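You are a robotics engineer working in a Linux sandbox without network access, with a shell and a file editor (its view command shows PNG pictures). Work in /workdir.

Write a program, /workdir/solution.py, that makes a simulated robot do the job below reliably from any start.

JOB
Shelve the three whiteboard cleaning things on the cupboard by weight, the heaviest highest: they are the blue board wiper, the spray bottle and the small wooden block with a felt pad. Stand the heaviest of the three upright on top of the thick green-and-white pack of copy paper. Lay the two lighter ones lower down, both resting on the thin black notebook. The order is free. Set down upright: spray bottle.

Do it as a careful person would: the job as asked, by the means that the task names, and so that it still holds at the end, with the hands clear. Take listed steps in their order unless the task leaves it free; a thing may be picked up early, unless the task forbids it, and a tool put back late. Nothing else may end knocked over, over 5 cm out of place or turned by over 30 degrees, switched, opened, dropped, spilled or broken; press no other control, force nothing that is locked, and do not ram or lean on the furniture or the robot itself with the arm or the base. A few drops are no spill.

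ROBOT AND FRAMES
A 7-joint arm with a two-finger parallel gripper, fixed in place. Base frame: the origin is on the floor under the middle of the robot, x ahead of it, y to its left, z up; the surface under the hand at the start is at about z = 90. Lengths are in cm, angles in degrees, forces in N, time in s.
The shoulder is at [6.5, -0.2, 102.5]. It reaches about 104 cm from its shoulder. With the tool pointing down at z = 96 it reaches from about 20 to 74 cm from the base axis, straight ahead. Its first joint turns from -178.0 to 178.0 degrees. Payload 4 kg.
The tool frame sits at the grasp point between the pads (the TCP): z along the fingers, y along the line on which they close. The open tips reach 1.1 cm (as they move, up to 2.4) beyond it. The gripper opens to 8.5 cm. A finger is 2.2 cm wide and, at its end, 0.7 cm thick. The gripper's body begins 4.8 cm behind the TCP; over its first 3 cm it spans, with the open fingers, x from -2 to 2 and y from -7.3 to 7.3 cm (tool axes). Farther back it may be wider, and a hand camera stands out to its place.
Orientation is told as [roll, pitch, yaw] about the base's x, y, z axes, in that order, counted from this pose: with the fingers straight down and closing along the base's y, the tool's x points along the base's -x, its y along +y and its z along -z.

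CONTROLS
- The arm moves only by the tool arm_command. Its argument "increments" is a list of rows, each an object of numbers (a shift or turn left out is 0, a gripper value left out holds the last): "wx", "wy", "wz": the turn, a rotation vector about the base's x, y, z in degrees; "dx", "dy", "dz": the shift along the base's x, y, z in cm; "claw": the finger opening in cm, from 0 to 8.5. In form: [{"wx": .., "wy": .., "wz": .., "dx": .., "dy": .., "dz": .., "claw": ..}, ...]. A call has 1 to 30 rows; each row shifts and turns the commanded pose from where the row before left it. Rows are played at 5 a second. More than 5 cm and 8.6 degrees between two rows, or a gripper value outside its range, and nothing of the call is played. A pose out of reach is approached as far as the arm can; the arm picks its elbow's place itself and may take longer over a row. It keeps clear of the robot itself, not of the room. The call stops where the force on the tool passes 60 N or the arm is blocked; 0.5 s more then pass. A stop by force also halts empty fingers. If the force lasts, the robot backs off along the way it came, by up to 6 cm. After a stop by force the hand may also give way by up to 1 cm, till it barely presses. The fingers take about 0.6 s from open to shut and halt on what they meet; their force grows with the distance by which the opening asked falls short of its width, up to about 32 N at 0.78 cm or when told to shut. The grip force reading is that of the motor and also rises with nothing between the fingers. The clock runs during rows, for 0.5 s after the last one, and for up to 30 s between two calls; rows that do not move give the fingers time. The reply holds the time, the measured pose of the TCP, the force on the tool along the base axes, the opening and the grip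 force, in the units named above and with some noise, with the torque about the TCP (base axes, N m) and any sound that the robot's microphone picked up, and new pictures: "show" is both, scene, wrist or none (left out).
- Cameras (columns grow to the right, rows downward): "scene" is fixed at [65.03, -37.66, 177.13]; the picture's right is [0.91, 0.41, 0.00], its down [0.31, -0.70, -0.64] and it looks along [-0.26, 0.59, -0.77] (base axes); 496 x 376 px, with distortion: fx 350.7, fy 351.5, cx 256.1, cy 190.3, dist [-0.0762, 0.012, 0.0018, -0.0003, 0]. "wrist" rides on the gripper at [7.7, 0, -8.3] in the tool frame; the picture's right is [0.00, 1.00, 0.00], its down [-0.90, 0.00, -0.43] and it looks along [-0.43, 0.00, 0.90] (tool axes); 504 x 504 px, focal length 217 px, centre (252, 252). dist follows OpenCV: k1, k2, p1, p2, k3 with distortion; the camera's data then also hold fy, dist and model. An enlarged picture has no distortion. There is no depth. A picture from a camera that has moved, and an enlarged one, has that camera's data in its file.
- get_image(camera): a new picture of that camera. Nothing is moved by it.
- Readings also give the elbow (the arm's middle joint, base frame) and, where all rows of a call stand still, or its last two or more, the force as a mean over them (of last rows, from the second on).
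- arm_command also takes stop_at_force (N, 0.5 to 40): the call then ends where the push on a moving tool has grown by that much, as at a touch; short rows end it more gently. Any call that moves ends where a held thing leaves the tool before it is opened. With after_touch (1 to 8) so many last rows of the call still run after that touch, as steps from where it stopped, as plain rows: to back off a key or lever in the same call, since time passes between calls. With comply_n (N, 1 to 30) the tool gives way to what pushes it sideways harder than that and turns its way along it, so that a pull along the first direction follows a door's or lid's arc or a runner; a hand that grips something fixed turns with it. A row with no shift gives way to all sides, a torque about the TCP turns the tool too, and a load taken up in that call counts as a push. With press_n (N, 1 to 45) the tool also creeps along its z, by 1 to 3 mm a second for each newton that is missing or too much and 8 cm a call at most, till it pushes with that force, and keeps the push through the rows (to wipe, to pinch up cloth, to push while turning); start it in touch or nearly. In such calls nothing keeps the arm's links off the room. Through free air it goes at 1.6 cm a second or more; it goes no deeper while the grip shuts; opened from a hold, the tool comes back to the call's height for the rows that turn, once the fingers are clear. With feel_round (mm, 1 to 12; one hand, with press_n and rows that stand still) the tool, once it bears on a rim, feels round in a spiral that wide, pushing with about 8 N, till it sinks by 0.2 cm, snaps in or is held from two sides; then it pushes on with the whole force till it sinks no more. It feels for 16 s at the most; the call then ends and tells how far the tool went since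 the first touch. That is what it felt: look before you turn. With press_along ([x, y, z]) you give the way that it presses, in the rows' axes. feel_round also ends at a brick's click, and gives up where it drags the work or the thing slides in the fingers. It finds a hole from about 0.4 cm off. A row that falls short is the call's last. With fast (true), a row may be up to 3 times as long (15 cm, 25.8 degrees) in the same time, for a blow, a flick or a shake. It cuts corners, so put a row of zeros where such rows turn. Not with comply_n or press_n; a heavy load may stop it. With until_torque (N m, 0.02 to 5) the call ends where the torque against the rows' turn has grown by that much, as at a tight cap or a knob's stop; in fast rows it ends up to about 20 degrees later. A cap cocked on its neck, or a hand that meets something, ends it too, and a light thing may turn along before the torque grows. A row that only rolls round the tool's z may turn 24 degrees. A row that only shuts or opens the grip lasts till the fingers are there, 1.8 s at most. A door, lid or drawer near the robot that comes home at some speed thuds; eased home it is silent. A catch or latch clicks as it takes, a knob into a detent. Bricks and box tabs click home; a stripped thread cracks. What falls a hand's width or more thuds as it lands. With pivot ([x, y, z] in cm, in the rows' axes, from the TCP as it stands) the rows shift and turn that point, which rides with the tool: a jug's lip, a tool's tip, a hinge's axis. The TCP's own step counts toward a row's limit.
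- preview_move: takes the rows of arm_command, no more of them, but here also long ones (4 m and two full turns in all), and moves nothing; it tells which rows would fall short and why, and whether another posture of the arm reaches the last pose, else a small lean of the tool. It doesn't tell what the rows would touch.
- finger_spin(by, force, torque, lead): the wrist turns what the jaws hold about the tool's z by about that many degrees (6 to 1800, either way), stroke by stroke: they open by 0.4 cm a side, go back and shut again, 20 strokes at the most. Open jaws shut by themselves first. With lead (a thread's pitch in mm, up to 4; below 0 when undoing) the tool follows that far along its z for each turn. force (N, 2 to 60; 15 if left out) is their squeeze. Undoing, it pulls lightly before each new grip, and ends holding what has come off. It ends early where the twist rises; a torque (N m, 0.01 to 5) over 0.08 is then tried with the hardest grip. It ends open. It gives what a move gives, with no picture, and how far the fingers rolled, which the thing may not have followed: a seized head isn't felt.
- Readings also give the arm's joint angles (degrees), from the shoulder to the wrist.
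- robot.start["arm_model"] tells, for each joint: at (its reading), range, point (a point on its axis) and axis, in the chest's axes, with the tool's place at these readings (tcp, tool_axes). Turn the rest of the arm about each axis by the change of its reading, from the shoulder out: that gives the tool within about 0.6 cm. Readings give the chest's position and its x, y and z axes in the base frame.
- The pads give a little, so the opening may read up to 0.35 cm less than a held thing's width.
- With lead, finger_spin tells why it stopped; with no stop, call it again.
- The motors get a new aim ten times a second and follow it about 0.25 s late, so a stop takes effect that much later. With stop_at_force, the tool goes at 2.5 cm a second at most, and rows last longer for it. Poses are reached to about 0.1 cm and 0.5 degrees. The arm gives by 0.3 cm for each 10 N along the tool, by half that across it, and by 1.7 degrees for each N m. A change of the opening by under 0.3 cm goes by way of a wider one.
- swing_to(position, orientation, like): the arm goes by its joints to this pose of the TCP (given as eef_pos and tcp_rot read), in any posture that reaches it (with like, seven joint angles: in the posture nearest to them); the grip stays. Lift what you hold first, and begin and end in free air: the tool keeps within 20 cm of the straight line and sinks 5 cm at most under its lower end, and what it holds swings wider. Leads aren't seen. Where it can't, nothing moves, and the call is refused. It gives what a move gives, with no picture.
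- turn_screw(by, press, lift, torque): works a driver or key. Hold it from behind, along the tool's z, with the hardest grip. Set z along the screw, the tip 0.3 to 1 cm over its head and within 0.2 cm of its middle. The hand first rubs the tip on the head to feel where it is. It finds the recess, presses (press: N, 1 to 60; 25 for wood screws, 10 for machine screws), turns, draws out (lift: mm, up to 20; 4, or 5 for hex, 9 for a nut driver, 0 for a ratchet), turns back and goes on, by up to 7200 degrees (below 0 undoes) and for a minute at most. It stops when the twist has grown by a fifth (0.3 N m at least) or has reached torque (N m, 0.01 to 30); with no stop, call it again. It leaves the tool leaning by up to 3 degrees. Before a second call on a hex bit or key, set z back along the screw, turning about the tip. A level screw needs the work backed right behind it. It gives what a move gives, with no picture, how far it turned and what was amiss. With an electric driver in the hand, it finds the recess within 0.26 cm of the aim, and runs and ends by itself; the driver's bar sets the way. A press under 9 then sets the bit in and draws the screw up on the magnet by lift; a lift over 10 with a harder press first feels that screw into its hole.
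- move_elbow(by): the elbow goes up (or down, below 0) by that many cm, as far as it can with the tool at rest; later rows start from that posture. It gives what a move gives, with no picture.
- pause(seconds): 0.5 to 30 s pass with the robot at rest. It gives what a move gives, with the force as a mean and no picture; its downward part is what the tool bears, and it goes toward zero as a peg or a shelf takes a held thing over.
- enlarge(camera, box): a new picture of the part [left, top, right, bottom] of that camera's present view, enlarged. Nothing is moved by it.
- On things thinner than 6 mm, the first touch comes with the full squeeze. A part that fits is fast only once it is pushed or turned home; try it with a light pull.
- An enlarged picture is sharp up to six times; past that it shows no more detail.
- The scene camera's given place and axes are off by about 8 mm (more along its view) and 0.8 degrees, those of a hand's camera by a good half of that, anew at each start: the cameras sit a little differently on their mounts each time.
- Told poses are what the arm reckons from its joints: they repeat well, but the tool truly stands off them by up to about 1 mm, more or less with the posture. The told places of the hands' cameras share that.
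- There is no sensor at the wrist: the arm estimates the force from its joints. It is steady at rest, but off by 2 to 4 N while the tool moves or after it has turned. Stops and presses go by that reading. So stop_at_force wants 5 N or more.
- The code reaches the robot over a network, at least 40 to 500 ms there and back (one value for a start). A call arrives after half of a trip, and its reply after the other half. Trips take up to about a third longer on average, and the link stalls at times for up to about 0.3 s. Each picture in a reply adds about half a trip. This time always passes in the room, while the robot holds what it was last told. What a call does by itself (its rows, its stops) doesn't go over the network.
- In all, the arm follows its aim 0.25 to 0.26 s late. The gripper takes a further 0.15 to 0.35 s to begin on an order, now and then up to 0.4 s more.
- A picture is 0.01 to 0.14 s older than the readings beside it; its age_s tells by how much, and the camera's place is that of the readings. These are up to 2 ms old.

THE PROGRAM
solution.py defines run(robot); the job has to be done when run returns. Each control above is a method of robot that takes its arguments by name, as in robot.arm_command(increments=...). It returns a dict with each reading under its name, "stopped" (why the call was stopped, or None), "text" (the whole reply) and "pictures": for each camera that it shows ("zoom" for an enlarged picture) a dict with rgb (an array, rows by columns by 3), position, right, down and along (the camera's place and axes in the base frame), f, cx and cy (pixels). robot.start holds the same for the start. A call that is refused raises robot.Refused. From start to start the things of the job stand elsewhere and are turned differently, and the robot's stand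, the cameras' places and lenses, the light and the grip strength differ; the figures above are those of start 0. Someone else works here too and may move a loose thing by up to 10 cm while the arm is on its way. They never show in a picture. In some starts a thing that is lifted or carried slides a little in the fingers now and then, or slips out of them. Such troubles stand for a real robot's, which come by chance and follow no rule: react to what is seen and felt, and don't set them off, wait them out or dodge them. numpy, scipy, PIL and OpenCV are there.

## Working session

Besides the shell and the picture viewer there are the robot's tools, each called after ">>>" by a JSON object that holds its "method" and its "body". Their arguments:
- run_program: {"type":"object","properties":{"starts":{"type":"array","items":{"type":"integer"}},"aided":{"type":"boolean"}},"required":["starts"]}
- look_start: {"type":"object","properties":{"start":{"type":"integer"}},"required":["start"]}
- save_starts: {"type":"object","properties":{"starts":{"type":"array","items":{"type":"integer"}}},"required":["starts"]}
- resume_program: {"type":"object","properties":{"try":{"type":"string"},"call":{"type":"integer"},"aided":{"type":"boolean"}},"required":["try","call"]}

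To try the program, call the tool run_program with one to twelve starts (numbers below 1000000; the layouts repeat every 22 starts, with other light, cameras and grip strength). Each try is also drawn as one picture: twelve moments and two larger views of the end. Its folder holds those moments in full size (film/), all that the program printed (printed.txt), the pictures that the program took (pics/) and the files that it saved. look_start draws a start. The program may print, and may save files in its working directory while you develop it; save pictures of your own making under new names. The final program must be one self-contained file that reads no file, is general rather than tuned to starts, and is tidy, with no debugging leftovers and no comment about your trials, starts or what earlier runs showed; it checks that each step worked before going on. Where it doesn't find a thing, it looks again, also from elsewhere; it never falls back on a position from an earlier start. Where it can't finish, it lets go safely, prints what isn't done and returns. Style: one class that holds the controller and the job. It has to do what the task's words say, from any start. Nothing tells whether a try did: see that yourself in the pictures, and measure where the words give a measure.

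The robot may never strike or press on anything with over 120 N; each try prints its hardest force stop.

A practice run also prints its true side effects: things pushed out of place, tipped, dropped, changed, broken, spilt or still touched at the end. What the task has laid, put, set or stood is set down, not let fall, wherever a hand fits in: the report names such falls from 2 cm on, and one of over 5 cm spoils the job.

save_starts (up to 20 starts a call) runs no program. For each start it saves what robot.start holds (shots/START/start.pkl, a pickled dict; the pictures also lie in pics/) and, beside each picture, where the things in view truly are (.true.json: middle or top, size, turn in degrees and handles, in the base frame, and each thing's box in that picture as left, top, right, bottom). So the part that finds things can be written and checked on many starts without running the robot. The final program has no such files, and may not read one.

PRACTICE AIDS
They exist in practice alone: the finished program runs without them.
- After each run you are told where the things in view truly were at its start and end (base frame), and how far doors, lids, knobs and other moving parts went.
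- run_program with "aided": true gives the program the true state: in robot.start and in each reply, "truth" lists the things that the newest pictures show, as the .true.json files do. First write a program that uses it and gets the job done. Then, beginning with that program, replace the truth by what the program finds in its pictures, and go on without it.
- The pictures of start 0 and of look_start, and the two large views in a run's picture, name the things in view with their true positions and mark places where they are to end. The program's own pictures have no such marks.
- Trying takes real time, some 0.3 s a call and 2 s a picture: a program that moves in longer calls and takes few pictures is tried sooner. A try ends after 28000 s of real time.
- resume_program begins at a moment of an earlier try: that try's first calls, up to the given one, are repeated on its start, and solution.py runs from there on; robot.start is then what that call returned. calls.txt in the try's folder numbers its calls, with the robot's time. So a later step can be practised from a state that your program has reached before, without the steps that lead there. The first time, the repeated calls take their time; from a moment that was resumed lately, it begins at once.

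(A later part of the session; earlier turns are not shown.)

View /workdir/my/scene0.png

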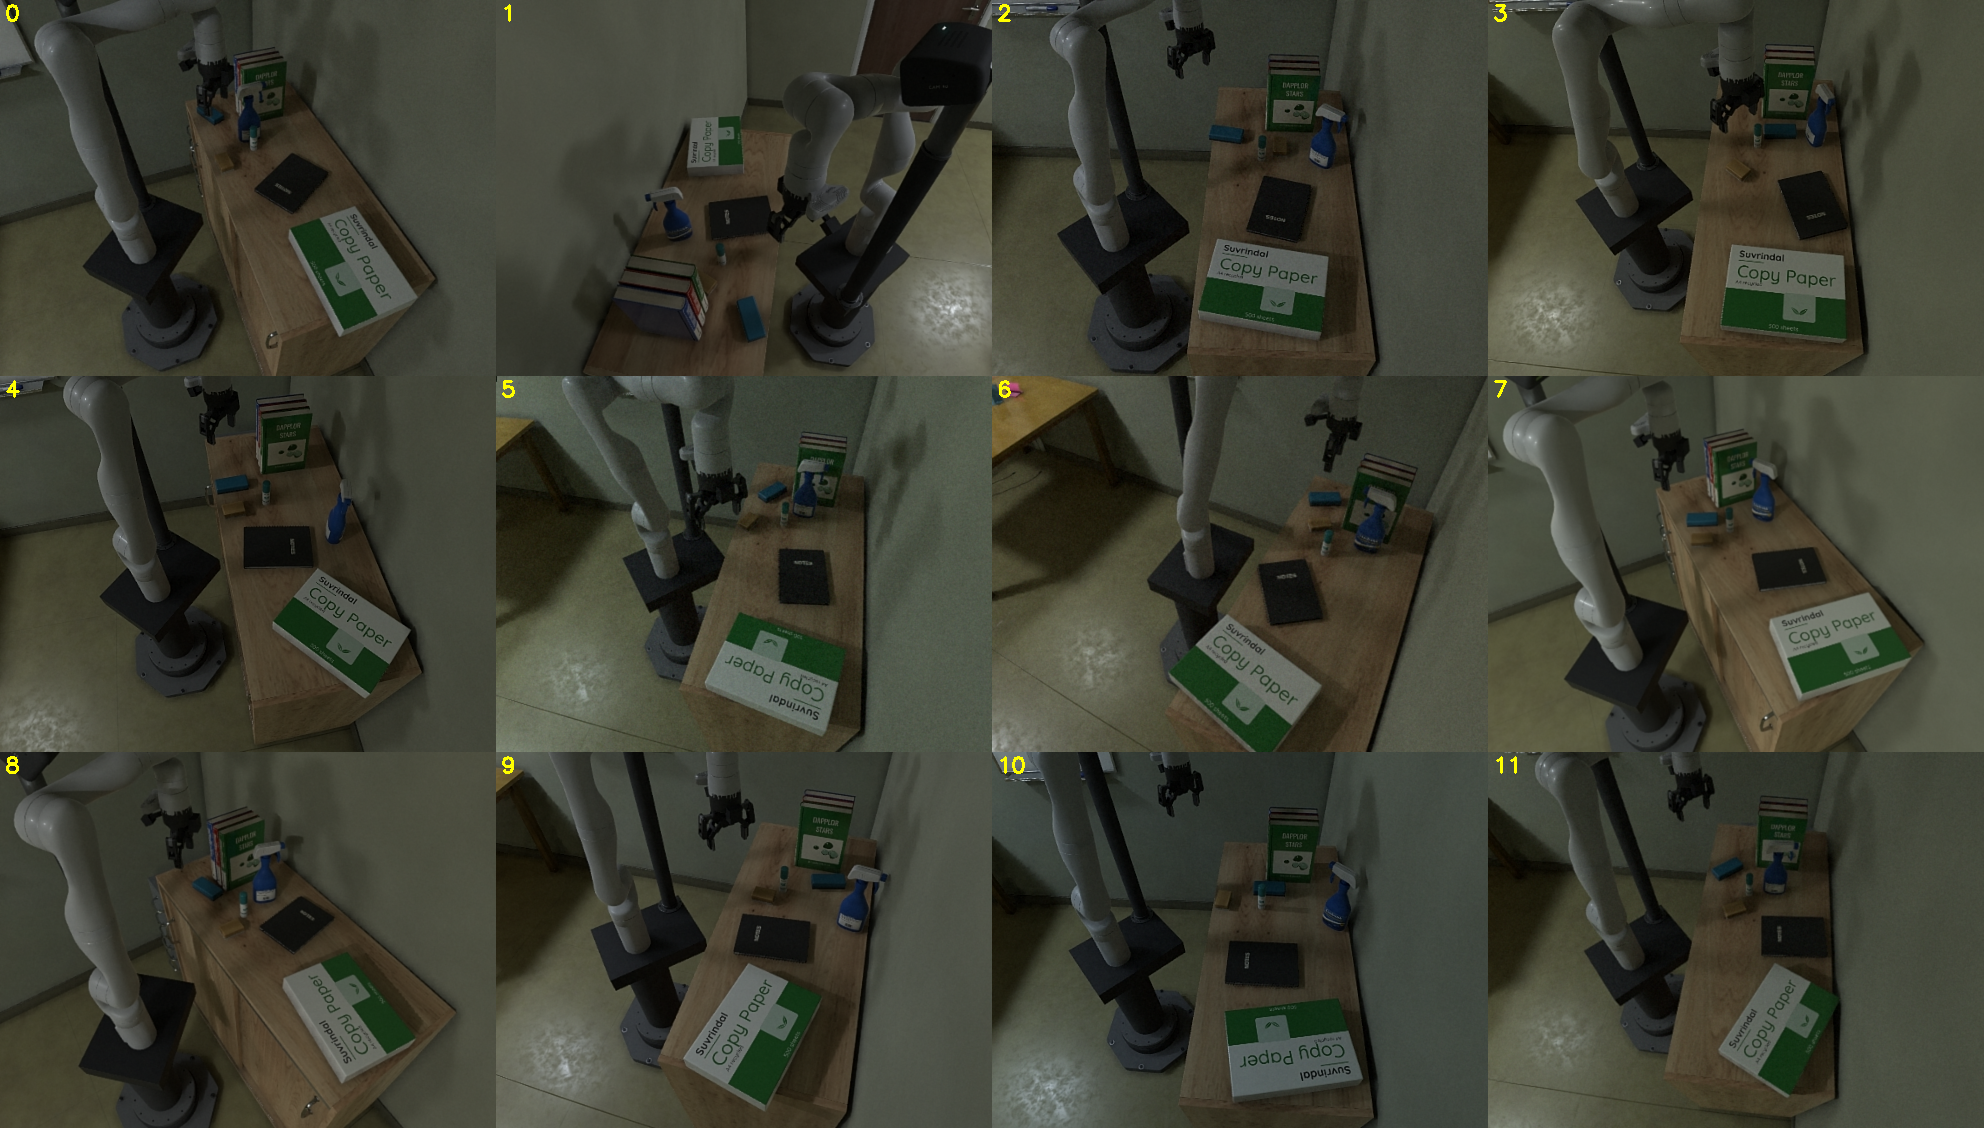

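View /workdir/my/wrist0.png

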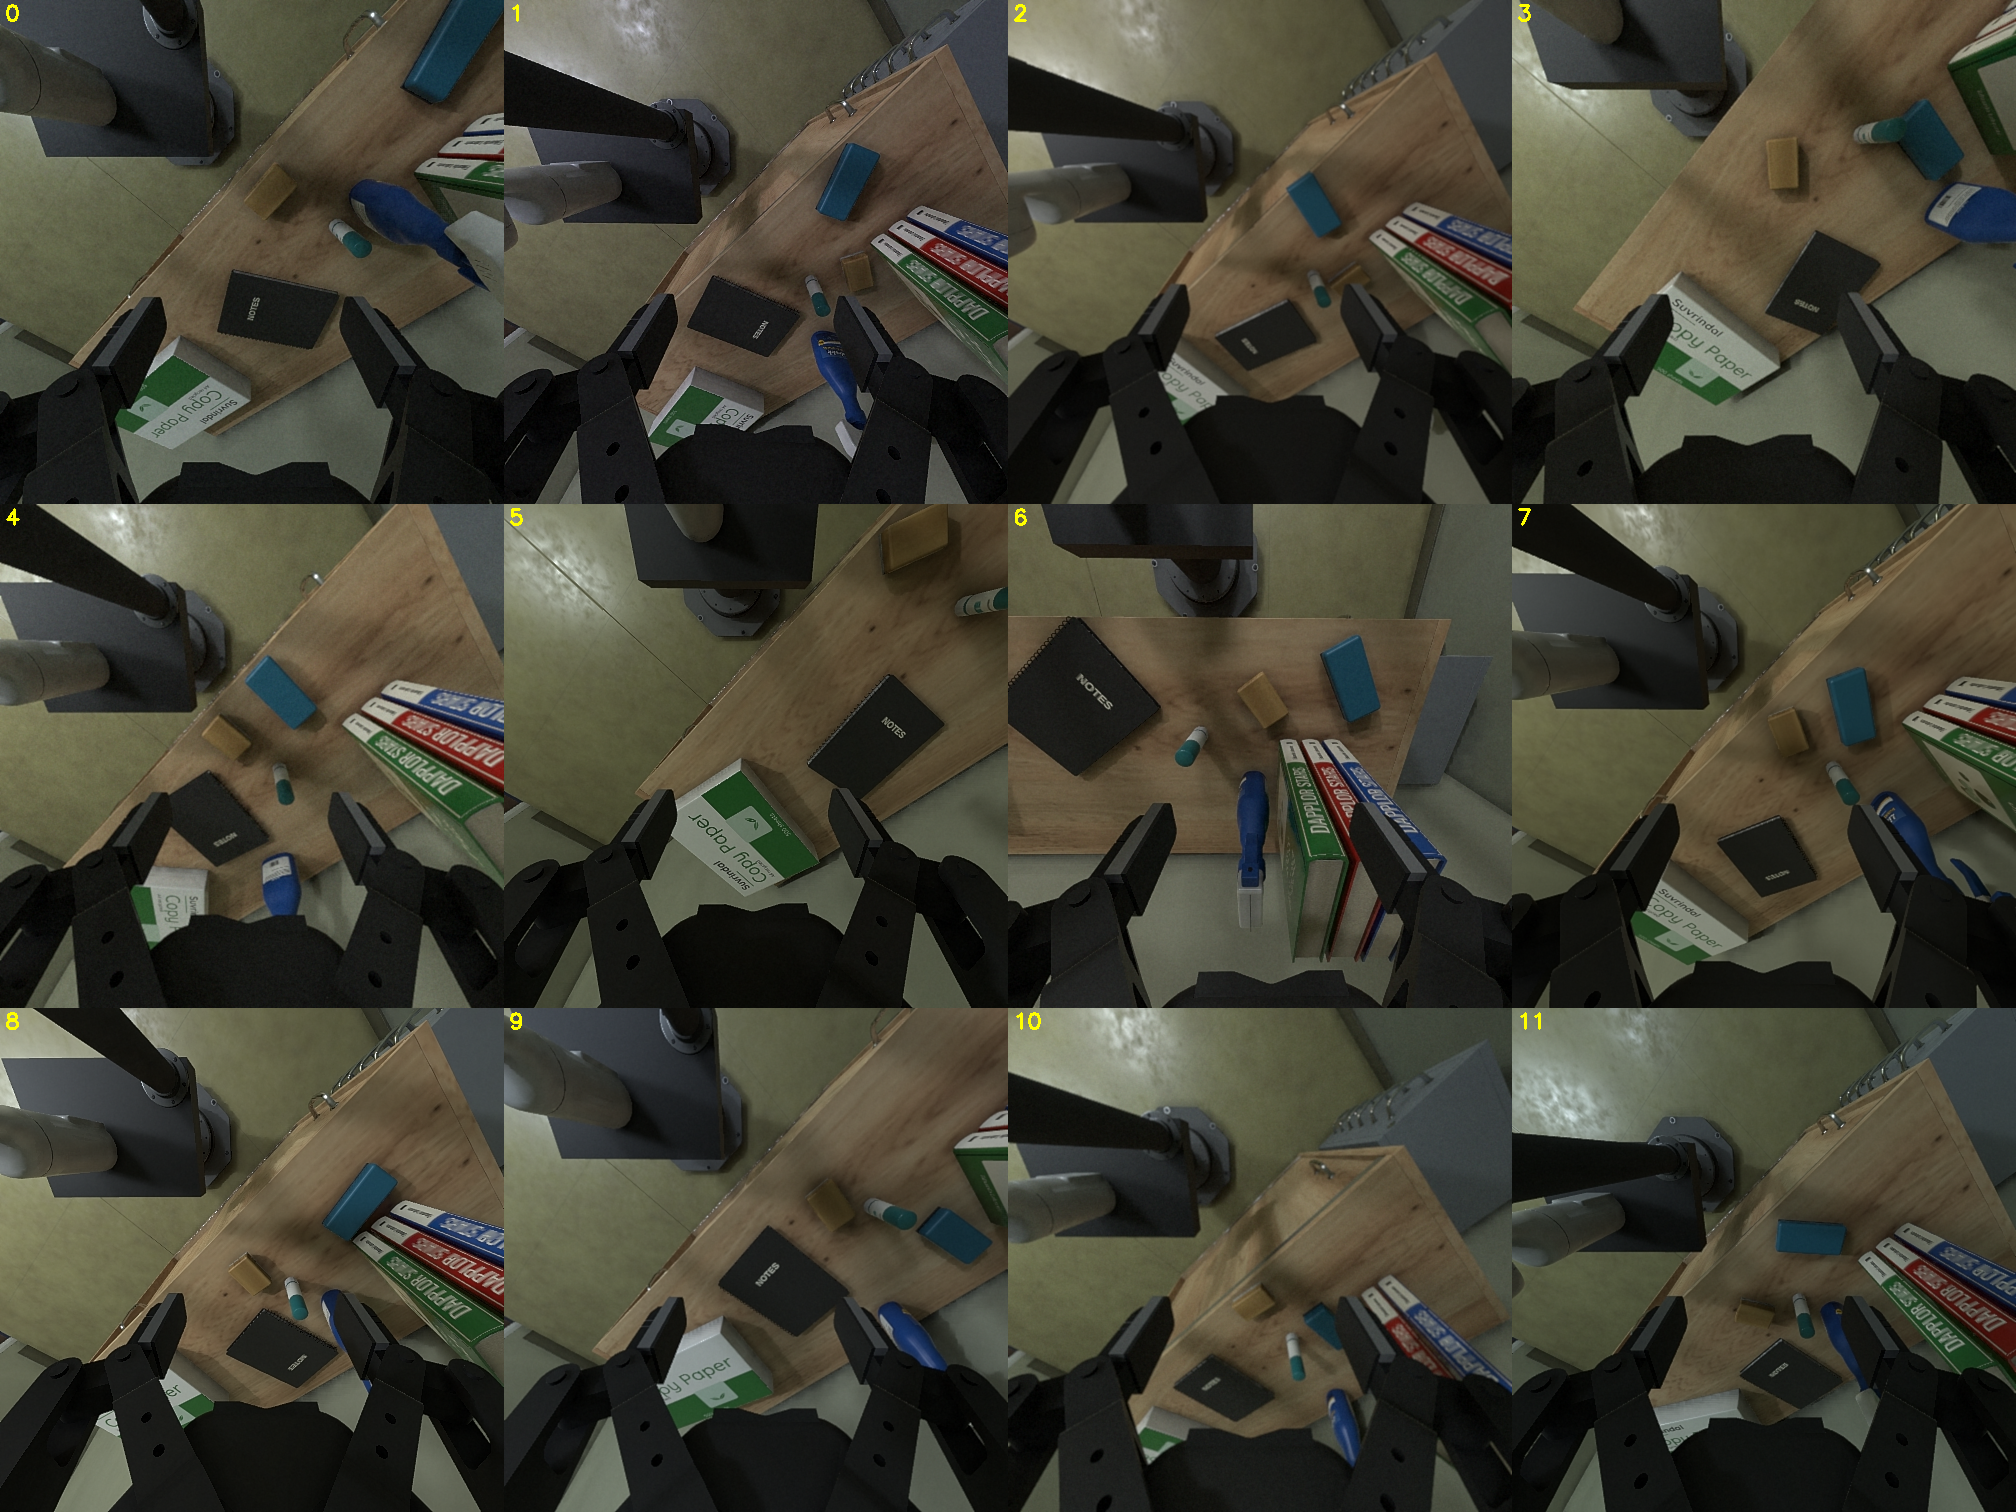

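View /workdir/my/scene1.png

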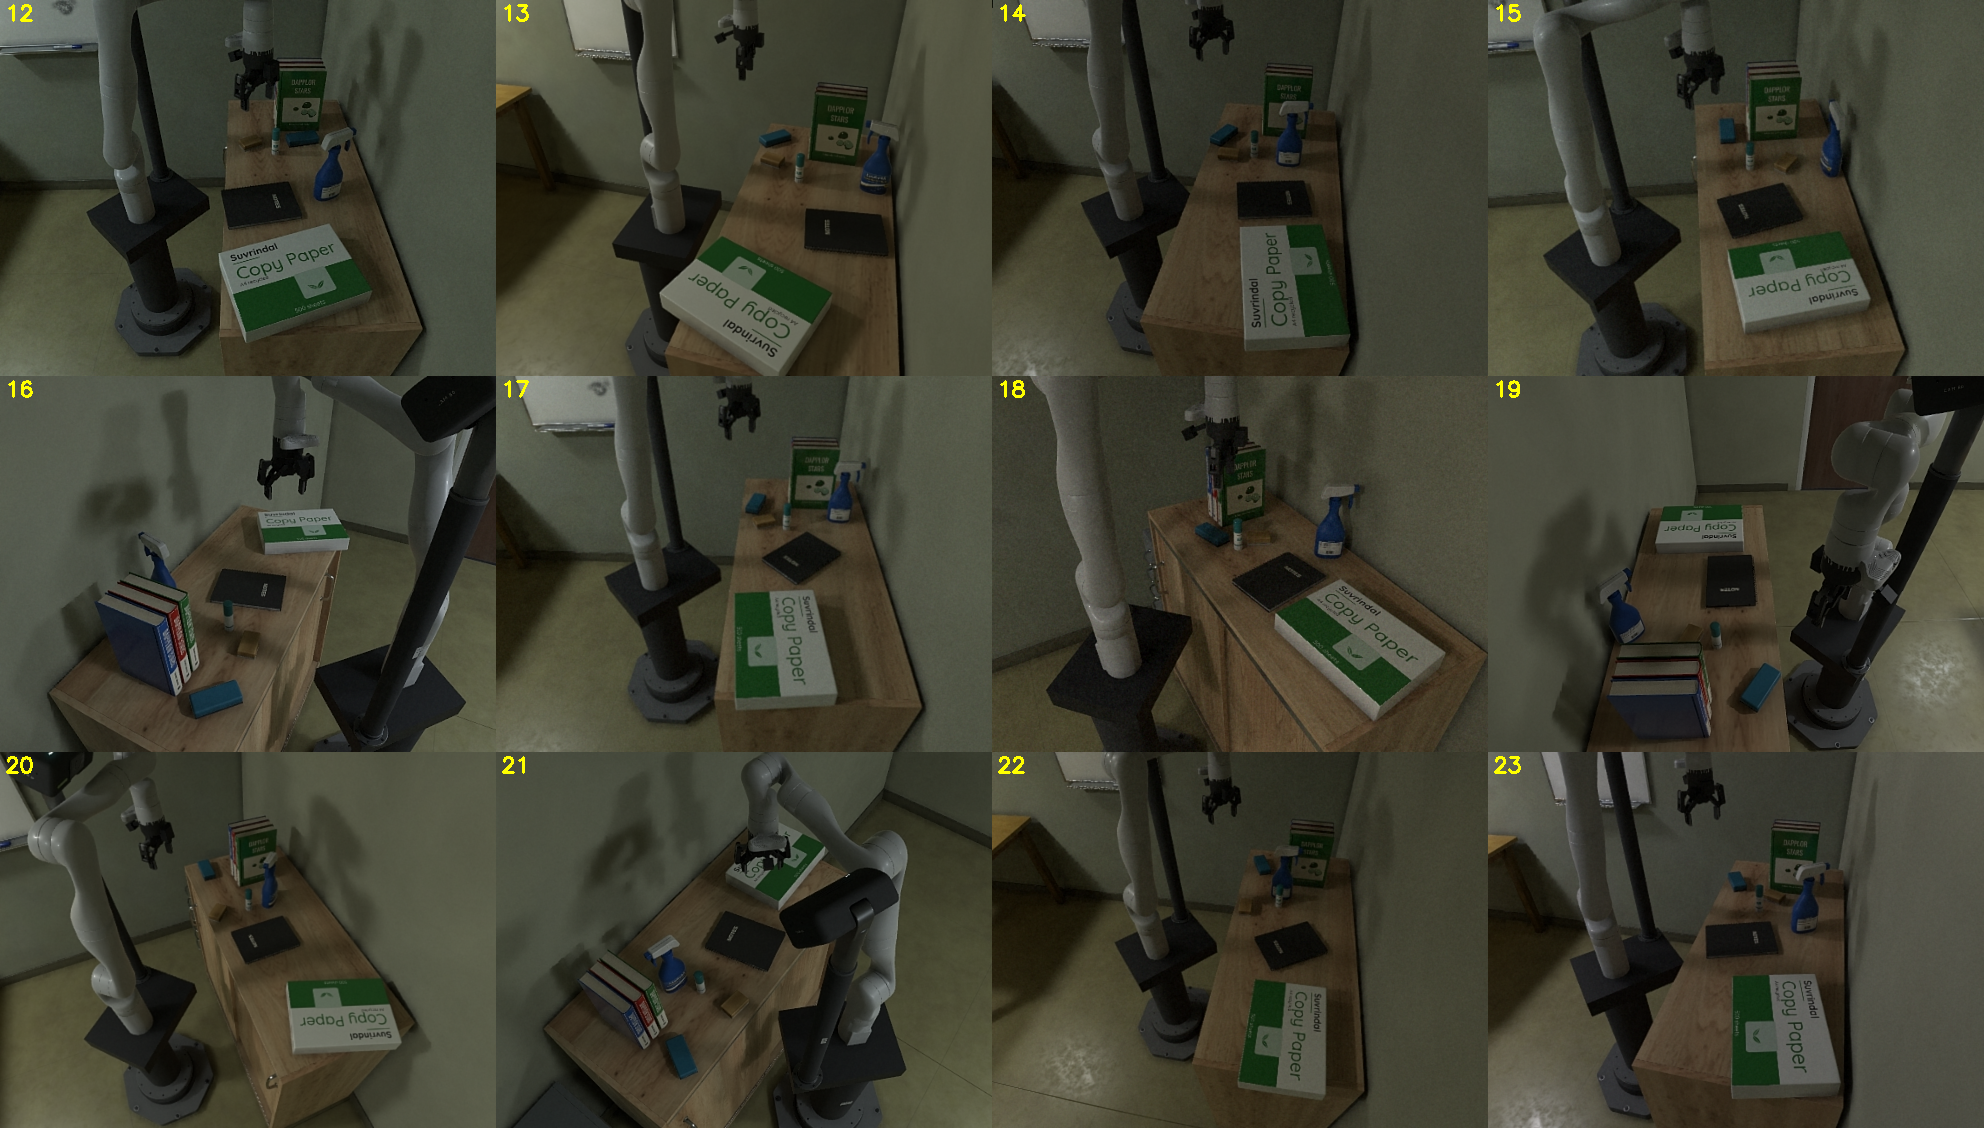

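```bash
cd /workdir; python3 -c "
import pickle,json,cv2,scipy,numpy as np
from scipy.spatial.transform import Rotation as Ro
np.set_printoptions(precision=2,suppress=True,linewidth=200)
R0=np.diag([-1.,1,-1])
for s in range(40):
    d=pickle.load(open(f'shots/{s}/start.pkl','rb'))
    R=Ro.from_euler('xyz',d['tcp_rot'],degrees=True).as_matrix()@R0
    w=d['pictures']['wrist']
    print(s,R.T@(w['position']-d['eef_pos']),R.T@w['along'],R.T@w['right'],w['f'],w['rgb'].shape,w.get('dist'),w['rgb'].mean((0,1)), d['pictures']['scene'].get('model'),d['pictures']['scene']['rgb'].shape)
"
```

```text
0 [ 7.61 -0.04 -8.42] [-0.43  0.    0.9 ] [-0.  1. -0.] 217.4 (504, 504, 3) None [62.65 63.46 52.54] radial (376, 496, 3)
1 [ 7.74 -0.08 -8.47] [-0.43  0.    0.9 ] [-0.  1. -0.] 217.4 (504, 504, 3) None [63.73 60.94 54.31] radial (376, 496, 3)
2 [ 7.66 -0.07 -8.43] [-0.43 -0.    0.9 ] [-0.  1. -0.] 217.4 (504, 504, 3) None [67.56 63.9  51.33] radial (376, 496, 3)
3 [ 7.75 -0.02 -8.44] [-0.43  0.    0.9 ] [-0.  1. -0.] 217.4 (504, 504, 3) None [74.79 72.98 57.06] radial (376, 496, 3)
4 [ 7.65  0.06 -8.42] [-0.43  0.    0.9 ] [-0.  1. -0.] 217.4 (504, 504, 3) None [72.53 70.19 56.53] radial (376, 496, 3)
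5 [ 7.74  0.05 -8.45] [-0.43 -0.    0.9 ] [-0.  1. -0.] 217.4 (504, 504, 3) None [62.7  61.71 46.34] radial (376, 496, 3)
6 [ 7.7  -0.09 -8.46] [-0.43 -0.    0.9 ] [-0.  1. -0.] 217.4 (504, 504, 3) None [65.26 62.79 51.05] radial (376, 496, 3)
7 [ 7.74 -0.03 -8.47] [-0.43 -0.    0.9 ] [0. 1. 0.] 217.4 (504, 504, 3) None [63.35 61.02 45.83] radial (376, 496, 3)
8 [ 7.77 -0.07 -8.44] [-0.43 -0.    0.9 ] [0. 1. 0.] 217.4 (504, 504, 3) None [70.6  68.79 55.21] radial (376, 496, 3)
9 [ 7.75  0.06 -8.45] [-0.43 -0.    0.9 ] [-0.  1.  0.] 217.4 (504, 504, 3) None [64.45 64.33 53.51] radial (376, 496, 3)
10 [ 7.72 -0.08 -8.45] [-0.43  0.    0.9 ] [ 0.  1. -0.] 217.4 (504, 504, 3) None [66.26 66.07 53.93] radial (376, 496, 3)
11 [ 7.63 -0.03 -8.4 ] [-0.43 -0.    0.9 ] [-0.  1.  0.] 217.4 (504, 504, 3) None [57.48 59.22 48.75] radial (376, 496, 3)
12 [ 7.73 -0.05 -8.43] [-0.43  0.    0.9 ] [ 0.  1. -0.] 217.4 (504, 504, 3) None [59.59 58.94 46.41] radial (376, 496, 3)
13 [ 7.66 -0.1  -8.44] [-0.43  0.    0.9 ] [ 0.  1. -0.] 217.4 (504, 504, 3) None [69.75 67.52 51.09] radial (376, 496, 3)
14 [ 7.66  0.09 -8.46] [-0.43 -0.    0.9 ] [0. 1. 0.] 217.4 (504, 504, 3) None [77.78 77.09 61.81] radial (376, 496, 3)
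15 [ 7.7   0.07 -8.41] [-0.43 -0.    0.9 ] [-0.  1.  0.] 217.4 (504, 504, 3) None [65.4  64.29 49.98] radial (376, 496, 3)
16 [ 7.71  0.03 -8.42] [-0.43 -0.    0.9 ] [-0.  1. -0.] 217.4 (504, 504, 3) None [66.34 65.45 53.95] radial (376, 496, 3)
17 [ 7.68  0.09 -8.45] [-0.43 -0.    0.9 ] [-0.  1. -0.] 217.4 (504, 504, 3) None [65.53 61.89 46.43] radial (376, 496, 3)
18 [ 7.79 -0.03 -8.43] [-0.43 -0.    0.9 ] [-0.  1.  0.] 217.4 (504, 504, 3) None [86.61 75.56 55.6 ] radial (376, 496, 3)
19 [ 7.69  0.09 -8.47] [-0.43 -0.    0.9 ] [0. 1. 0.] 217.4 (504, 504, 3) None [71.95 65.87 51.86] radial (376, 496, 3)
20 [ 7.65  0.06 -8.46] [-0.43 -0.    0.9 ] [-0.  1. -0.] 217.4 (504, 504, 3) None [65.07 62.79 48.11] radial (376, 496, 3)
21 [ 7.77 -0.01 -8.44] [-0.43 -0.    0.9 ] [-0.  1.  0.] 217.4 (504, 504, 3) None [62.91 62.36 49.55] radial (376, 496, 3)
22 [ 7.69  0.07 -8.41] [-0.43 -0.    0.9 ] [-0.  1.  0.] 217.4 (504, 504, 3) None [73.69 70.86 53.95] radial (376, 496, 3)
23 [ 7.71  0.05 -8.45] [-0.43 -0.    0.9 ] [-0.  1. -0.] 217.4 (504, 504, 3) None [65.86 64.14 53.51] radial (376, 496, 3)
24 [ 7.65  0.05 -8.42] [-0.43  0.    0.9 ] [ 0.  1. -0.] 217.4 (504, 504, 3) None [59.46 58.07 45.68] radial (376, 496, 3)
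25 [ 7.59  0.07 -8.27] [-0.43 -0.    0.9 ] [-0.  1.  0.] 217.4 (504, 504, 3) None [68.13 65.44 54.05] radial (376, 496, 3)
26 [ 7.74  0.03 -8.48] [-0.43  0.    0.9 ] [ 0.  1. -0.] 217.4 (504, 504, 3) None [59.01 59.66 46.27] radial (376, 496, 3)
27 [ 7.74 -0.08 -8.41] [-0.43  0.    0.9 ] [ 0.  1. -0.] 217.4 (504, 504, 3) None [64.57 62.91 48.88] radial (376, 496, 3)
28 [ 7.62  0.01 -8.43] [-0.43 -0.    0.9 ] [-0.  1. -0.] 217.4 (504, 504, 3) None [56.54 58.22 49.06] radial (376, 496, 3)
29 [ 7.67 -0.05 -8.45] [-0.43  0.    0.9 ] [-0.  1. -0.] 217.4 (504, 504, 3) None [62.42 62.9  50.6 ] radial (376, 496, 3)
30 [ 7.61 -0.05 -8.49] [-0.43 -0.    0.9 ] [0. 1. 0.] 217.4 (504, 504, 3) None [68.7  65.44 51.71] radial (376, 496, 3)
31 [ 7.65 -0.07 -8.42] [-0.43 -0.    0.9 ] [-0.  1.  0.] 217.4 (504, 504, 3) None [75.46 69.81 53.18] radial (376, 496, 3)
32 [ 7.64  0.08 -8.46] [-0.43 -0.    0.9 ] [-0.  1. -0.] 217.4 (504, 504, 3) None [79.88 78.03 59.14] radial (376, 496, 3)
33 [ 7.75 -0.05 -8.4 ] [-0.43  0.    0.9 ] [ 0.  1. -0.] 217.4 (504, 504, 3) None [72.14 64.1  48.62] radial (376, 496, 3)
34 [ 7.63  0.06 -8.45] [-0.43  0.    0.9 ] [ 0.  1. -0.] 217.4 (504, 504, 3) None [60.23 62.72 50.6 ] radial (376, 496, 3)
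35 [ 7.61 -0.04 -8.42] [-0.43  0.    0.9 ] [ 0.  1. -0.] 217.4 (504, 504, 3) None [64.   64.22 51.82] radial (376, 496, 3)
36 [ 7.65 -0.05 -8.4 ] [-0.43 -0.    0.9 ] [0. 1. 0.] 217.4 (504, 504, 3) None [70.55 67.81 52.4 ] radial (376, 496, 3)
37 [ 7.71 -0.07 -8.45] [-0.43  0.    0.9 ] [-0.  1. -0.] 217.4 (504, 504, 3) None [61.96 62.4  51.79] radial (376, 496, 3)
38 [ 7.7   0.08 -8.44] [-0.43 -0.    0.9 ] [-0.  1.  0.] 217.4 (504, 504, 3) None [70.06 72.48 61.19] radial (376, 496, 3)
39 [ 7.74  0.11 -8.46] [-0.43 -0.    0.9 ] [-0.  1. -0.] 217.4 (504, 504, 3) None [67.7  67.09 53.09] radial (376, 496, 3)
```

```bash
cd /workdir; mkdir -p dev; cat > dev/base.py <<'EOF'
import numpy as np, cv2, pickle, os, time
from scipy.spatial.transform import Rotation as Rot
np.set_printoptions(precision=2,suppress=True,linewidth=200)
DOWN=np.diag([-1.,1,-1])
def rot(axis,deg): return Rot.from_rotvec(np.radians(deg)*np.asarray(axis,float)/np.linalg.norm(axis)).as_matrix()
def tool(az,tilt=0,roll=0):
    "camera side toward azimuth az; fingers tilt toward az"
    return rot([0,0,1],az)@rot([0,1,0],-tilt)@rot([1,0,0],roll)@rot([0,0,1],180)@DOWN
class B:
    def __init__(s,robot):
        s.r=robot; s.s=robot.start; s.log=[]
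    @property
    def p(s): return np.array(s.s['eef_pos'])
    @property
    def R(s): return Rot.from_euler('xyz',s.s['tcp_rot'],degrees=True).as_matrix()@DOWN
    def rows(s,p,R,step=3,turn=7):
        d=np.array(p)-s.p; w=np.degrees(Rot.from_matrix(R@s.R.T).as_rotvec())
        n=max(1,int(np.ceil(max(np.linalg.norm(d)/step,np.linalg.norm(w)/turn))))
        return [dict(zip(['dx','dy','dz','wx','wy','wz'],map(float,np.r_[d,w]/n))) for _ in range(n)]
    def go(s,p,R=None,step=3,turn=7,**k):
        rows=s.rows(p,s.R if R is None else R,step,turn)
        for i in range(0,len(rows),30):
            s.s=s.r.arm_command(increments=rows[i:i+30],**k)
            if s.s['stopped']: print('STOP',s.s['stopped']); break
        print('go',np.array(p),'->',s.p,s.s['tcp_rot'],s.s['joint angles'],s.s['ft_force'],s.s['clock'])
    def claw(s,w):
        s.s=s.r.arm_command(increments=[{'claw':w}]); print('claw',w,s.s['grip_width'],s.s['grip_force'],s.s['stopped'])
    def pic(s,cam='wrist',box=None,tag=''):
        r=s.r.get_image(camera=cam) if box is None else s.r.enlarge(camera=cam,box=[int(b) for b in box])
        p=dict(list(r['pictures'].values())[0]); p.update(cam=cam,box=box,tag=tag,tcp=s.p,R=s.R,truth=r.get('truth'),grip=s.s['grip_width'],q=s.s['joint angles'])
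        s.log.append(p); s.last=r; return p
    def zoom_at(s,cam,P,size,tag=''):
        c=s.r.start['pictures']['scene'] if cam=='scene' else s.log[-1]
        d=np.array(P)-c['position']; z=d@c['along']; u=c['cx']+c['f']*(d@c['right'])/z; v=c['cy']+c['f']*(d@c['down'])/z; h=size/2*c['f']/z
        H,W=c['rgb'].shape[:2]
        u=np.clip(u,h,W-h); v=np.clip(v,h,H-h)
        return s.pic(cam,[u-h,v-h,u+h,v+h],tag)
    def save(s): pickle.dump(s.log,open('log.pkl','wb'))
EOF
cat dev/base.py > solution.py; cat >> solution.py <<'EOF'
def run(robot):
    print(os.getcwd(), dir(robot))
    b=B(robot)
    T={t['name']:t for t in robot.start['truth']} if isinstance(robot.start['truth'],list) else print(robot.start['truth'])
    bot=np.array(T['alcohol spray bottle']['centre'])
    b.zoom_at('scene',bot,28,'bottle'); print({k:v for k,v in b.last.items() if k not in('pictures','truth')}); print({k:(v if k!='rgb' else v.shape) for k,v in b.last['pictures']['zoom'].items()})
    b.go([25,28,130],step=3)
    b.go([28,28,130],tool(110))
    b.go([28,28,130],tool(45))
    b.pic(); print({k:v for k,v in b.last.items() if k not in('pictures','truth')})
    b.go([30,30,130],tool(45,25)); b.pic()
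    print(robot.preview_move(increments=b.rows([80,30,130],tool(45),10,30)))
    print(robot.preview_move(increments=b.rows([30,30,120],tool(45),10,30)))
    b.go([35,15,108],tool(45))
    for az in [45,0,-45,-90,-135]:
        b.go([35,15,108],tool(az)); b.zoom_at('scene',b.p+[0,0,12],36,'hand')
    b.go([35,15,108],tool(-45))
    for w in [6.5,4,0]:
        b.claw(w); b.zoom_at('scene',b.p+[0,0,12],36,'hand'); b.pic()
    print(b.s['text'])
    print(robot.pause(seconds=1)['text'])
    b.save()
EOF
```

```text
(no output)
```

>>> {"method": "run_program", "body": {"starts": [18], "aided": true}}

```text
start 18: the program ran to its end; ended at 35 s after 31 calls; force stops 0; side effects: none; picture: runs/003_start18/film.png
truly, at the start (base frame, cm): alcohol spray bottle middle [53.4, 41.9, 101.2], turned -168.0 degrees; ream of paper middle [62.2, 6.7, 92.6], turned -39.0 degrees; felt cleaning block middle [31.2, 43.2, 91.2], turned -161.0 degrees; notebook middle [41.2, 25.7, 90.6], turned -35.0 degrees; board wiper middle [16.9, 41.1, 91.3], turned 150.0 degrees; glue stick middle [26.4, 37.7, 94.8], turned 45.0 degrees; book middle [22.4, 54.4, 101.7], turned -45.0 degrees; book middle [19.8, 57.0, 101.7], turned -45.0 degrees; alcohol spray bottle trigger middle [56.4, 42.6, 108.0], turned to -0.0 degrees (shut 0.0, open 20.0); book middle [17.2, 59.6, 101.7], turned -45.0 degrees
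truly, at the end (base frame, cm): alcohol spray bottle middle [53.4, 41.9, 101.2], turned -168.0 degrees; ream of paper middle [62.2, 6.7, 92.6], turned -39.0 degrees; felt cleaning block middle [31.2, 43.2, 91.2], turned -161.0 degrees; notebook middle [41.2, 25.7, 90.6], turned -35.0 degrees; board wiper middle [16.9, 41.1, 91.3], turned 150.0 degrees; glue stick middle [26.4, 37.7, 94.8], turned 45.0 degrees; alcohol spray bottle trigger middle [56.4, 42.6, 108.0], turned to -0.0 degrees (shut 0.0, open 20.0); book middle [22.4, 54.4, 101.7], turned -45.0 degrees
truly, parts that move: alcohol spray bottle trigger turns from 0 (shut) to 20 (open) degrees: -0 at the start, -0 to -0 on the way, -0 at the end
.8], 'size': [2.5, 2.4, 9.7], 'yaw': 45.0, 'tilt': 0, 'foot_top_z': [90.0, 99.7]}, {'name': 'alcohol spray bottle trigger', 'centre': [56.4, 42.6, 108.0], 'handles': [[57.1, 42.7, 107.5]], 'moves': 'turns', 'axis': [-0.22, 0.98, 0.0], 'pivot': [56.0, 42.5, 110.3], 'now': -0.0, 'shut_open': [0.0, 20.0]}, {'name': 'book', 'centre': [22.4, 54.4, 101.7], 'size': [3.2, 16.0, 23.5], 'yaw': -45.0, 'tilt': 0, 'foot_top_z': [90.0, 113.5]}, {'name': 'book', 'centre': [19.8, 57.0, 101.7], 'size': [3.2, 16.0, 23.5], 'yaw': -45.0, 'tilt': 0, 'foot_top_z': [90.0, 113.5]}, {'name': 'book', 'centre': [17.2, 59.6, 101.7], 'size': [3.2, 16.0, 23.5], 'yaw': -45.0, 'tilt': 0, 'foot_top_z': [90.0, 113.5]}], 'pictures': {}}
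go [ 35  15 108] -> [ 34.95  15.04 107.97] [-0.2, 0.0, -134.8] [39.1, 2.0, 12.5, 98.3, -0.6, 79.8, 18.8] [-0.3, -4.6, -2.6] 12.4
go [ 35  15 108] -> [ 35.05  15.   107.96] [0.3, -0.2, -135.2] [39.2, 2.2, 12.4, 98.2, -0.1, 79.8, 18.0] [0.7, -4.3, -2.6] 13.4
go [ 35  15 108] -> [ 34.95  15.01 108.04] [-0.2, -0.1, -179.9] [39.2, 2.0, 12.8, 98.3, -0.6, 79.8, -26.3] [-0.9, -4.0, -2.4] 15.9
go [ 35  15 108] -> [ 35.04  14.97 107.97] [0.0, 0.2, 135.0] [39.5, 2.0, 12.8, 98.3, -0.3, 79.7, -71.6] [0.0, -3.8, -1.8] 18.3
go [ 35  15 108] -> [ 35.01  15.01 107.97] [-0.1, -0.1, 89.7] [39.7, 1.9, 13.1, 98.4, -0.5, 79.5, -116.7] [-0.5, -4.1, -1.4] 20.8
go [ 35  15 108] -> [ 34.91  15.   107.95] [0.0, 0.2, 45.2] [40.0, 2.0, 13.4, 98.3, -0.5, 79.9, -161.3] [0.1, -2.3, -0.6] 23.2
go [ 35  15 108] -> [ 35.11  14.99 107.99] [0.5, -0.1, 135.2] [36.0, 2.5, 9.4, 97.7, -0.4, 80.3, -71.3] [-0.3, -5.0, -1.7] 26.8
claw 6.5 6.51 0.0 None
claw 4 4.05 0.1 None
claw 0 0.0 23.9 None
clock: 32.2
eef_pos: [35.1, 14.98, 107.99]
tcp_rot: [0.2, -0.5, 135.1]
ft_force: [-0.7, -4.7, -2.1]
mean force: [-0.76, -4.69, -2.0]
ft_torque: [0.68, -0.24, -0.2]
grip_width: 0.0
grip_force: 23.9
joint angles: [35.7, 2.4, 9.6, 97.8, -0.8, 80.2, -70.9]
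elbow: [7.9, 0.69, 144.5]
joints allow a turn about the tool's z of: [100.0, -240.0]
chest position: [-0.01, -0.01, 102.49]
chest axes: [[1.0, 0.0, 0.0], [0.0, 1.0, 0.0], [0.0, 0.0, 1.0]]
clock: 34.5
eef_pos: [35.1, 14.98, 107.99]
tcp_rot: [0.2, -0.5, 135.1]
ft_force: [-0.9, -4.9, -2.1]
mean force: [-0.9, -4.87, -2.1]
ft_torque: [0.74, -0.22, -0.19]
grip_width: 0.0
grip_force: 24.0
joint angles: [35.7, 2.4, 9.6, 97.8, -0.8, 80.2, -70.9]
elbow: [7.9, 0.69, 144.5]
chest position: [-0.01, -0.01, 102.49]
chest axes: [[1.0, 0.0, 0.0], [0.0, 1.0, 0.0], [0.0, 0.0, 1.0]]
```

```bash
cd /workdir/runs/003_start18; ls . pics film; cut -c1-900 printed.txt | head -12; head -5 calls.txt | cut -c1-300; python3 -c "
import pickle,cv2,numpy as np
L=pickle.load(open('log.pkl','rb'))
print([(p['tag'],p['rgb'].shape) for p in L])
ims=[cv2.resize((255*(p['rgb'][:,:,::-1]/255)**0.6).astype('uint8'),(500,500),interpolation=cv2.INTER_AREA) for p in L]
ims=ims[:9]+ims[10:11]+ims[12:14]
cv2.imwrite('/workdir/my/a.png',np.vstack([np.hstack(ims[i*4:i*4+4]) for i in range(3)]))
"
```

```text
.:
calls.txt
film
film.png
log.pkl
pics
printed.txt
solution.py

film:
00_0s.png
01_9s.png
02_9s.png
03_16s.png
04_16s.png
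05_21s.png
06_21s.png
07_27s.png
08_27s.png
09_32s.png
10_32s.png
11_35s.png

pics:
000_scene.json
000_scene.png
000_wrist.json
000_wrist.png
001_zoom.json
001_zoom.png
005_wrist.json
005_wrist.png
008_wrist.json
008_wrist.png
013_zoom.json
013_zoom.png
016_zoom.json
016_zoom.png
018_zoom.json
018_zoom.png
020_zoom.json
020_zoom.png
023_zoom.json
023_zoom.png
027_zoom.json
027_zoom.png
028_wrist.json
028_wrist.png
030_zoom.json
030_zoom.png
031_wrist.json
031_wrist.png
034_zoom.json
034_zoom.png
035_wrist.json
035_wrist.png
/workdir/runs/003_start18 ['Refused', '__class__', '__delattr__', '__dict__', '__dir__', '__doc__', '__eq__', '__firstlineno__', '__format__', '__ge__', '__getattr__', '__getattribute__', '__getstate__', '__gt__', '__hash__', '__init__', '__init_subclass__', '__le__', '__lt__', '__module__', '__ne__', '__new__', '__reduce__', '__reduce_ex__', '__repr__', '__setattr__', '__sizeof__', '__static_attributes__', '__str__', '__subclasshook__', '__weakref__', '_answer', '_n', 'start']
{'stopped': None, 'text': '3.66 times; it has an f, cx and cy of its own', '3.66 times; it has an f, cx and cy of its own': ''}
{'position': array([ 55.15, -57.31, 156.1 ]), 'right': array([0.97, 0.25, 0.  ]), 'down': array([ 0.15, -0.58, -0.8 ]), 'along': array([-0.2 ,  0.78, -0.6 ]), 'f': 1457.2, 'cx': -61.4, 'cy': 372.5, 'age_s': 0.086, 'rgb': (375, 496, 3)}
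go [ 25  28 130] -> [ 25.21  27.78 127.85] [0.2, -0.2, 0.0] [53.9, 8.0, -1.6, 54.2, 0.3, 117.5, 124.6] [0.4, -1.3, -0.4] 1.9
go [ 28  28 130] -> [ 25.69  27.78 127.98] [0.7, 0.0, -12.6] [53.9, 8.2, -0.3, 53.7, -0.3, 117.5, 113.1] [0.7, -2.4, -0.4] 3.2
go [ 28  28 130] -> [ 26.05  27.82 128.08] [0.9, -0.3, -33.0] [55.1, 8.3, 1.2, 53.3, 0.1, 117.4, 93.1] [0.7, -3.2, 0.8] 4.7
{'stopped': None, 'text': 'taken', 'taken': ''}
go [ 30  30 130] -> [ 30.    29.98 130.12] [0.0, 25.3, -135.2] [53.0, -4.0, -1.2, 68.3, 3.9, 90.8, -8.5] [-0.4, -2.6, -3.6] 8.8
{'stopped': None, 'text': 'would fall short: row 3, 4, 5, 6 (row 3: joint 6 at its end (1 is at the shoulder); short by 5.3 cm and 3.0 degrees; no clear posture reaches the last pose from here)', 'would fall short': 'row 3, 4, 5, 6 (row 3: joint 6 at its end (1 is at the shoulder); short by 5.3 cm and 3.0 degrees; no clear posture reaches the last pose from here)', 'truth': [{'name': 'alcohol spray bottle', 'centre': [53.4, 41.9, 101.2], 'size': [9.9, 5.2, 22.5], 'yaw': -168.0, 'tilt': 0, 'foot_top_z': [90.0, 112.5]}, {'name': 'ream of paper', 'centre': [62.2, 6.7, 92.6], 'size': [30.0, 21.2, 5.2], 'yaw': -39.0, 'tilt': 0, 'foot_top_z': [90.0, 95.2]}, {'name': 'felt cleaning block', 'centre': [31.2, 43.2, 91.2], 'size': [7.2, 4.7, 2.5], 'yaw': -161.0, 'tilt': 0, 'foot_top_z': [90.0, 92.5]}, {'name': 'notebook', 'centre': [41.2, 25.7, 90.6], 'size': [15.5, 21.0, 1.3], 'yaw': -35.0, 'tilt'
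{'stopped': None, 'text': 'every row is in reach', 'every row is in reach': '', 'truth': [{'name': 'alcohol spray bottle', 'centre': [53.4, 41.9, 101.2], 'size': [9.9, 5.2, 22.5], 'yaw': -168.0, 'tilt': 0, 'foot_top_z': [90.0, 112.5]}, {'name': 'ream of paper', 'centre': [62.2, 6.7, 92.6], 'size': [30.0, 21.2, 5.2], 'yaw': -39.0, 'tilt': 0, 'foot_top_z': [90.0, 95.2]}, {'name': 'felt cleaning block', 'centre': [31.2, 43.2, 91.2], 'size': [7.2, 4.7, 2.5], 'yaw': -161.0, 'tilt': 0, 'foot_top_z': [90.0, 92.5]}, {'name': 'notebook', 'centre': [41.2, 25.7, 90.6], 'size': [15.5, 21.0, 1.3], 'yaw': -35.0, 'tilt': 0, 'foot_top_z': [90.0, 91.3]}, {'name': 'board wiper', 'centre': [16.9, 41.1, 91.3], 'size': [11.2, 5.2, 2.7], 'yaw': 150.0, 'tilt': 0, 'foot_top_z': [90.0, 92.7]}, {'name': 'glue stick', 'centre': [26.4, 37.7, 94.8], 'size': [2.5, 2.4, 9.7], 'yaw': 45.0, 'tilt': 0, 'foot_top_z': [90.
go [ 35  15 108] -> [ 34.95  15.04 107.97] [-0.2, 0.0, -134.8] [39.1, 2.0, 12.5, 98.3, -0.6, 79.8, 18.8] [-0.3, -4.6, -2.6] 12.4
go [ 35  15 108] -> [ 35.05  15.   107.96] [0.3, -0.2, -135.2] [39.2, 2.2, 12.4, 98.2, -0.1, 79.8, 18.0] [0.7, -4.3, -2.6] 13.4
1 0.1 s enlarge
2 1.9 s arm_command
3 3.2 s arm_command
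4 4.7 s arm_command
5 4.9 s get_image
[('bottle', (375, 496, 3)), ('', (504, 504, 3)), ('', (504, 504, 3)), ('hand', (375, 496, 3)), ('hand', (375, 496, 3)), ('hand', (375, 496, 3)), ('hand', (375, 496, 3)), ('hand', (375, 496, 3)), ('hand', (375, 496, 3)), ('', (504, 504, 3)), ('hand', (375, 496, 3)), ('', (504, 504, 3)), ('hand', (375, 496, 3)), ('', (504, 504, 3))]
```

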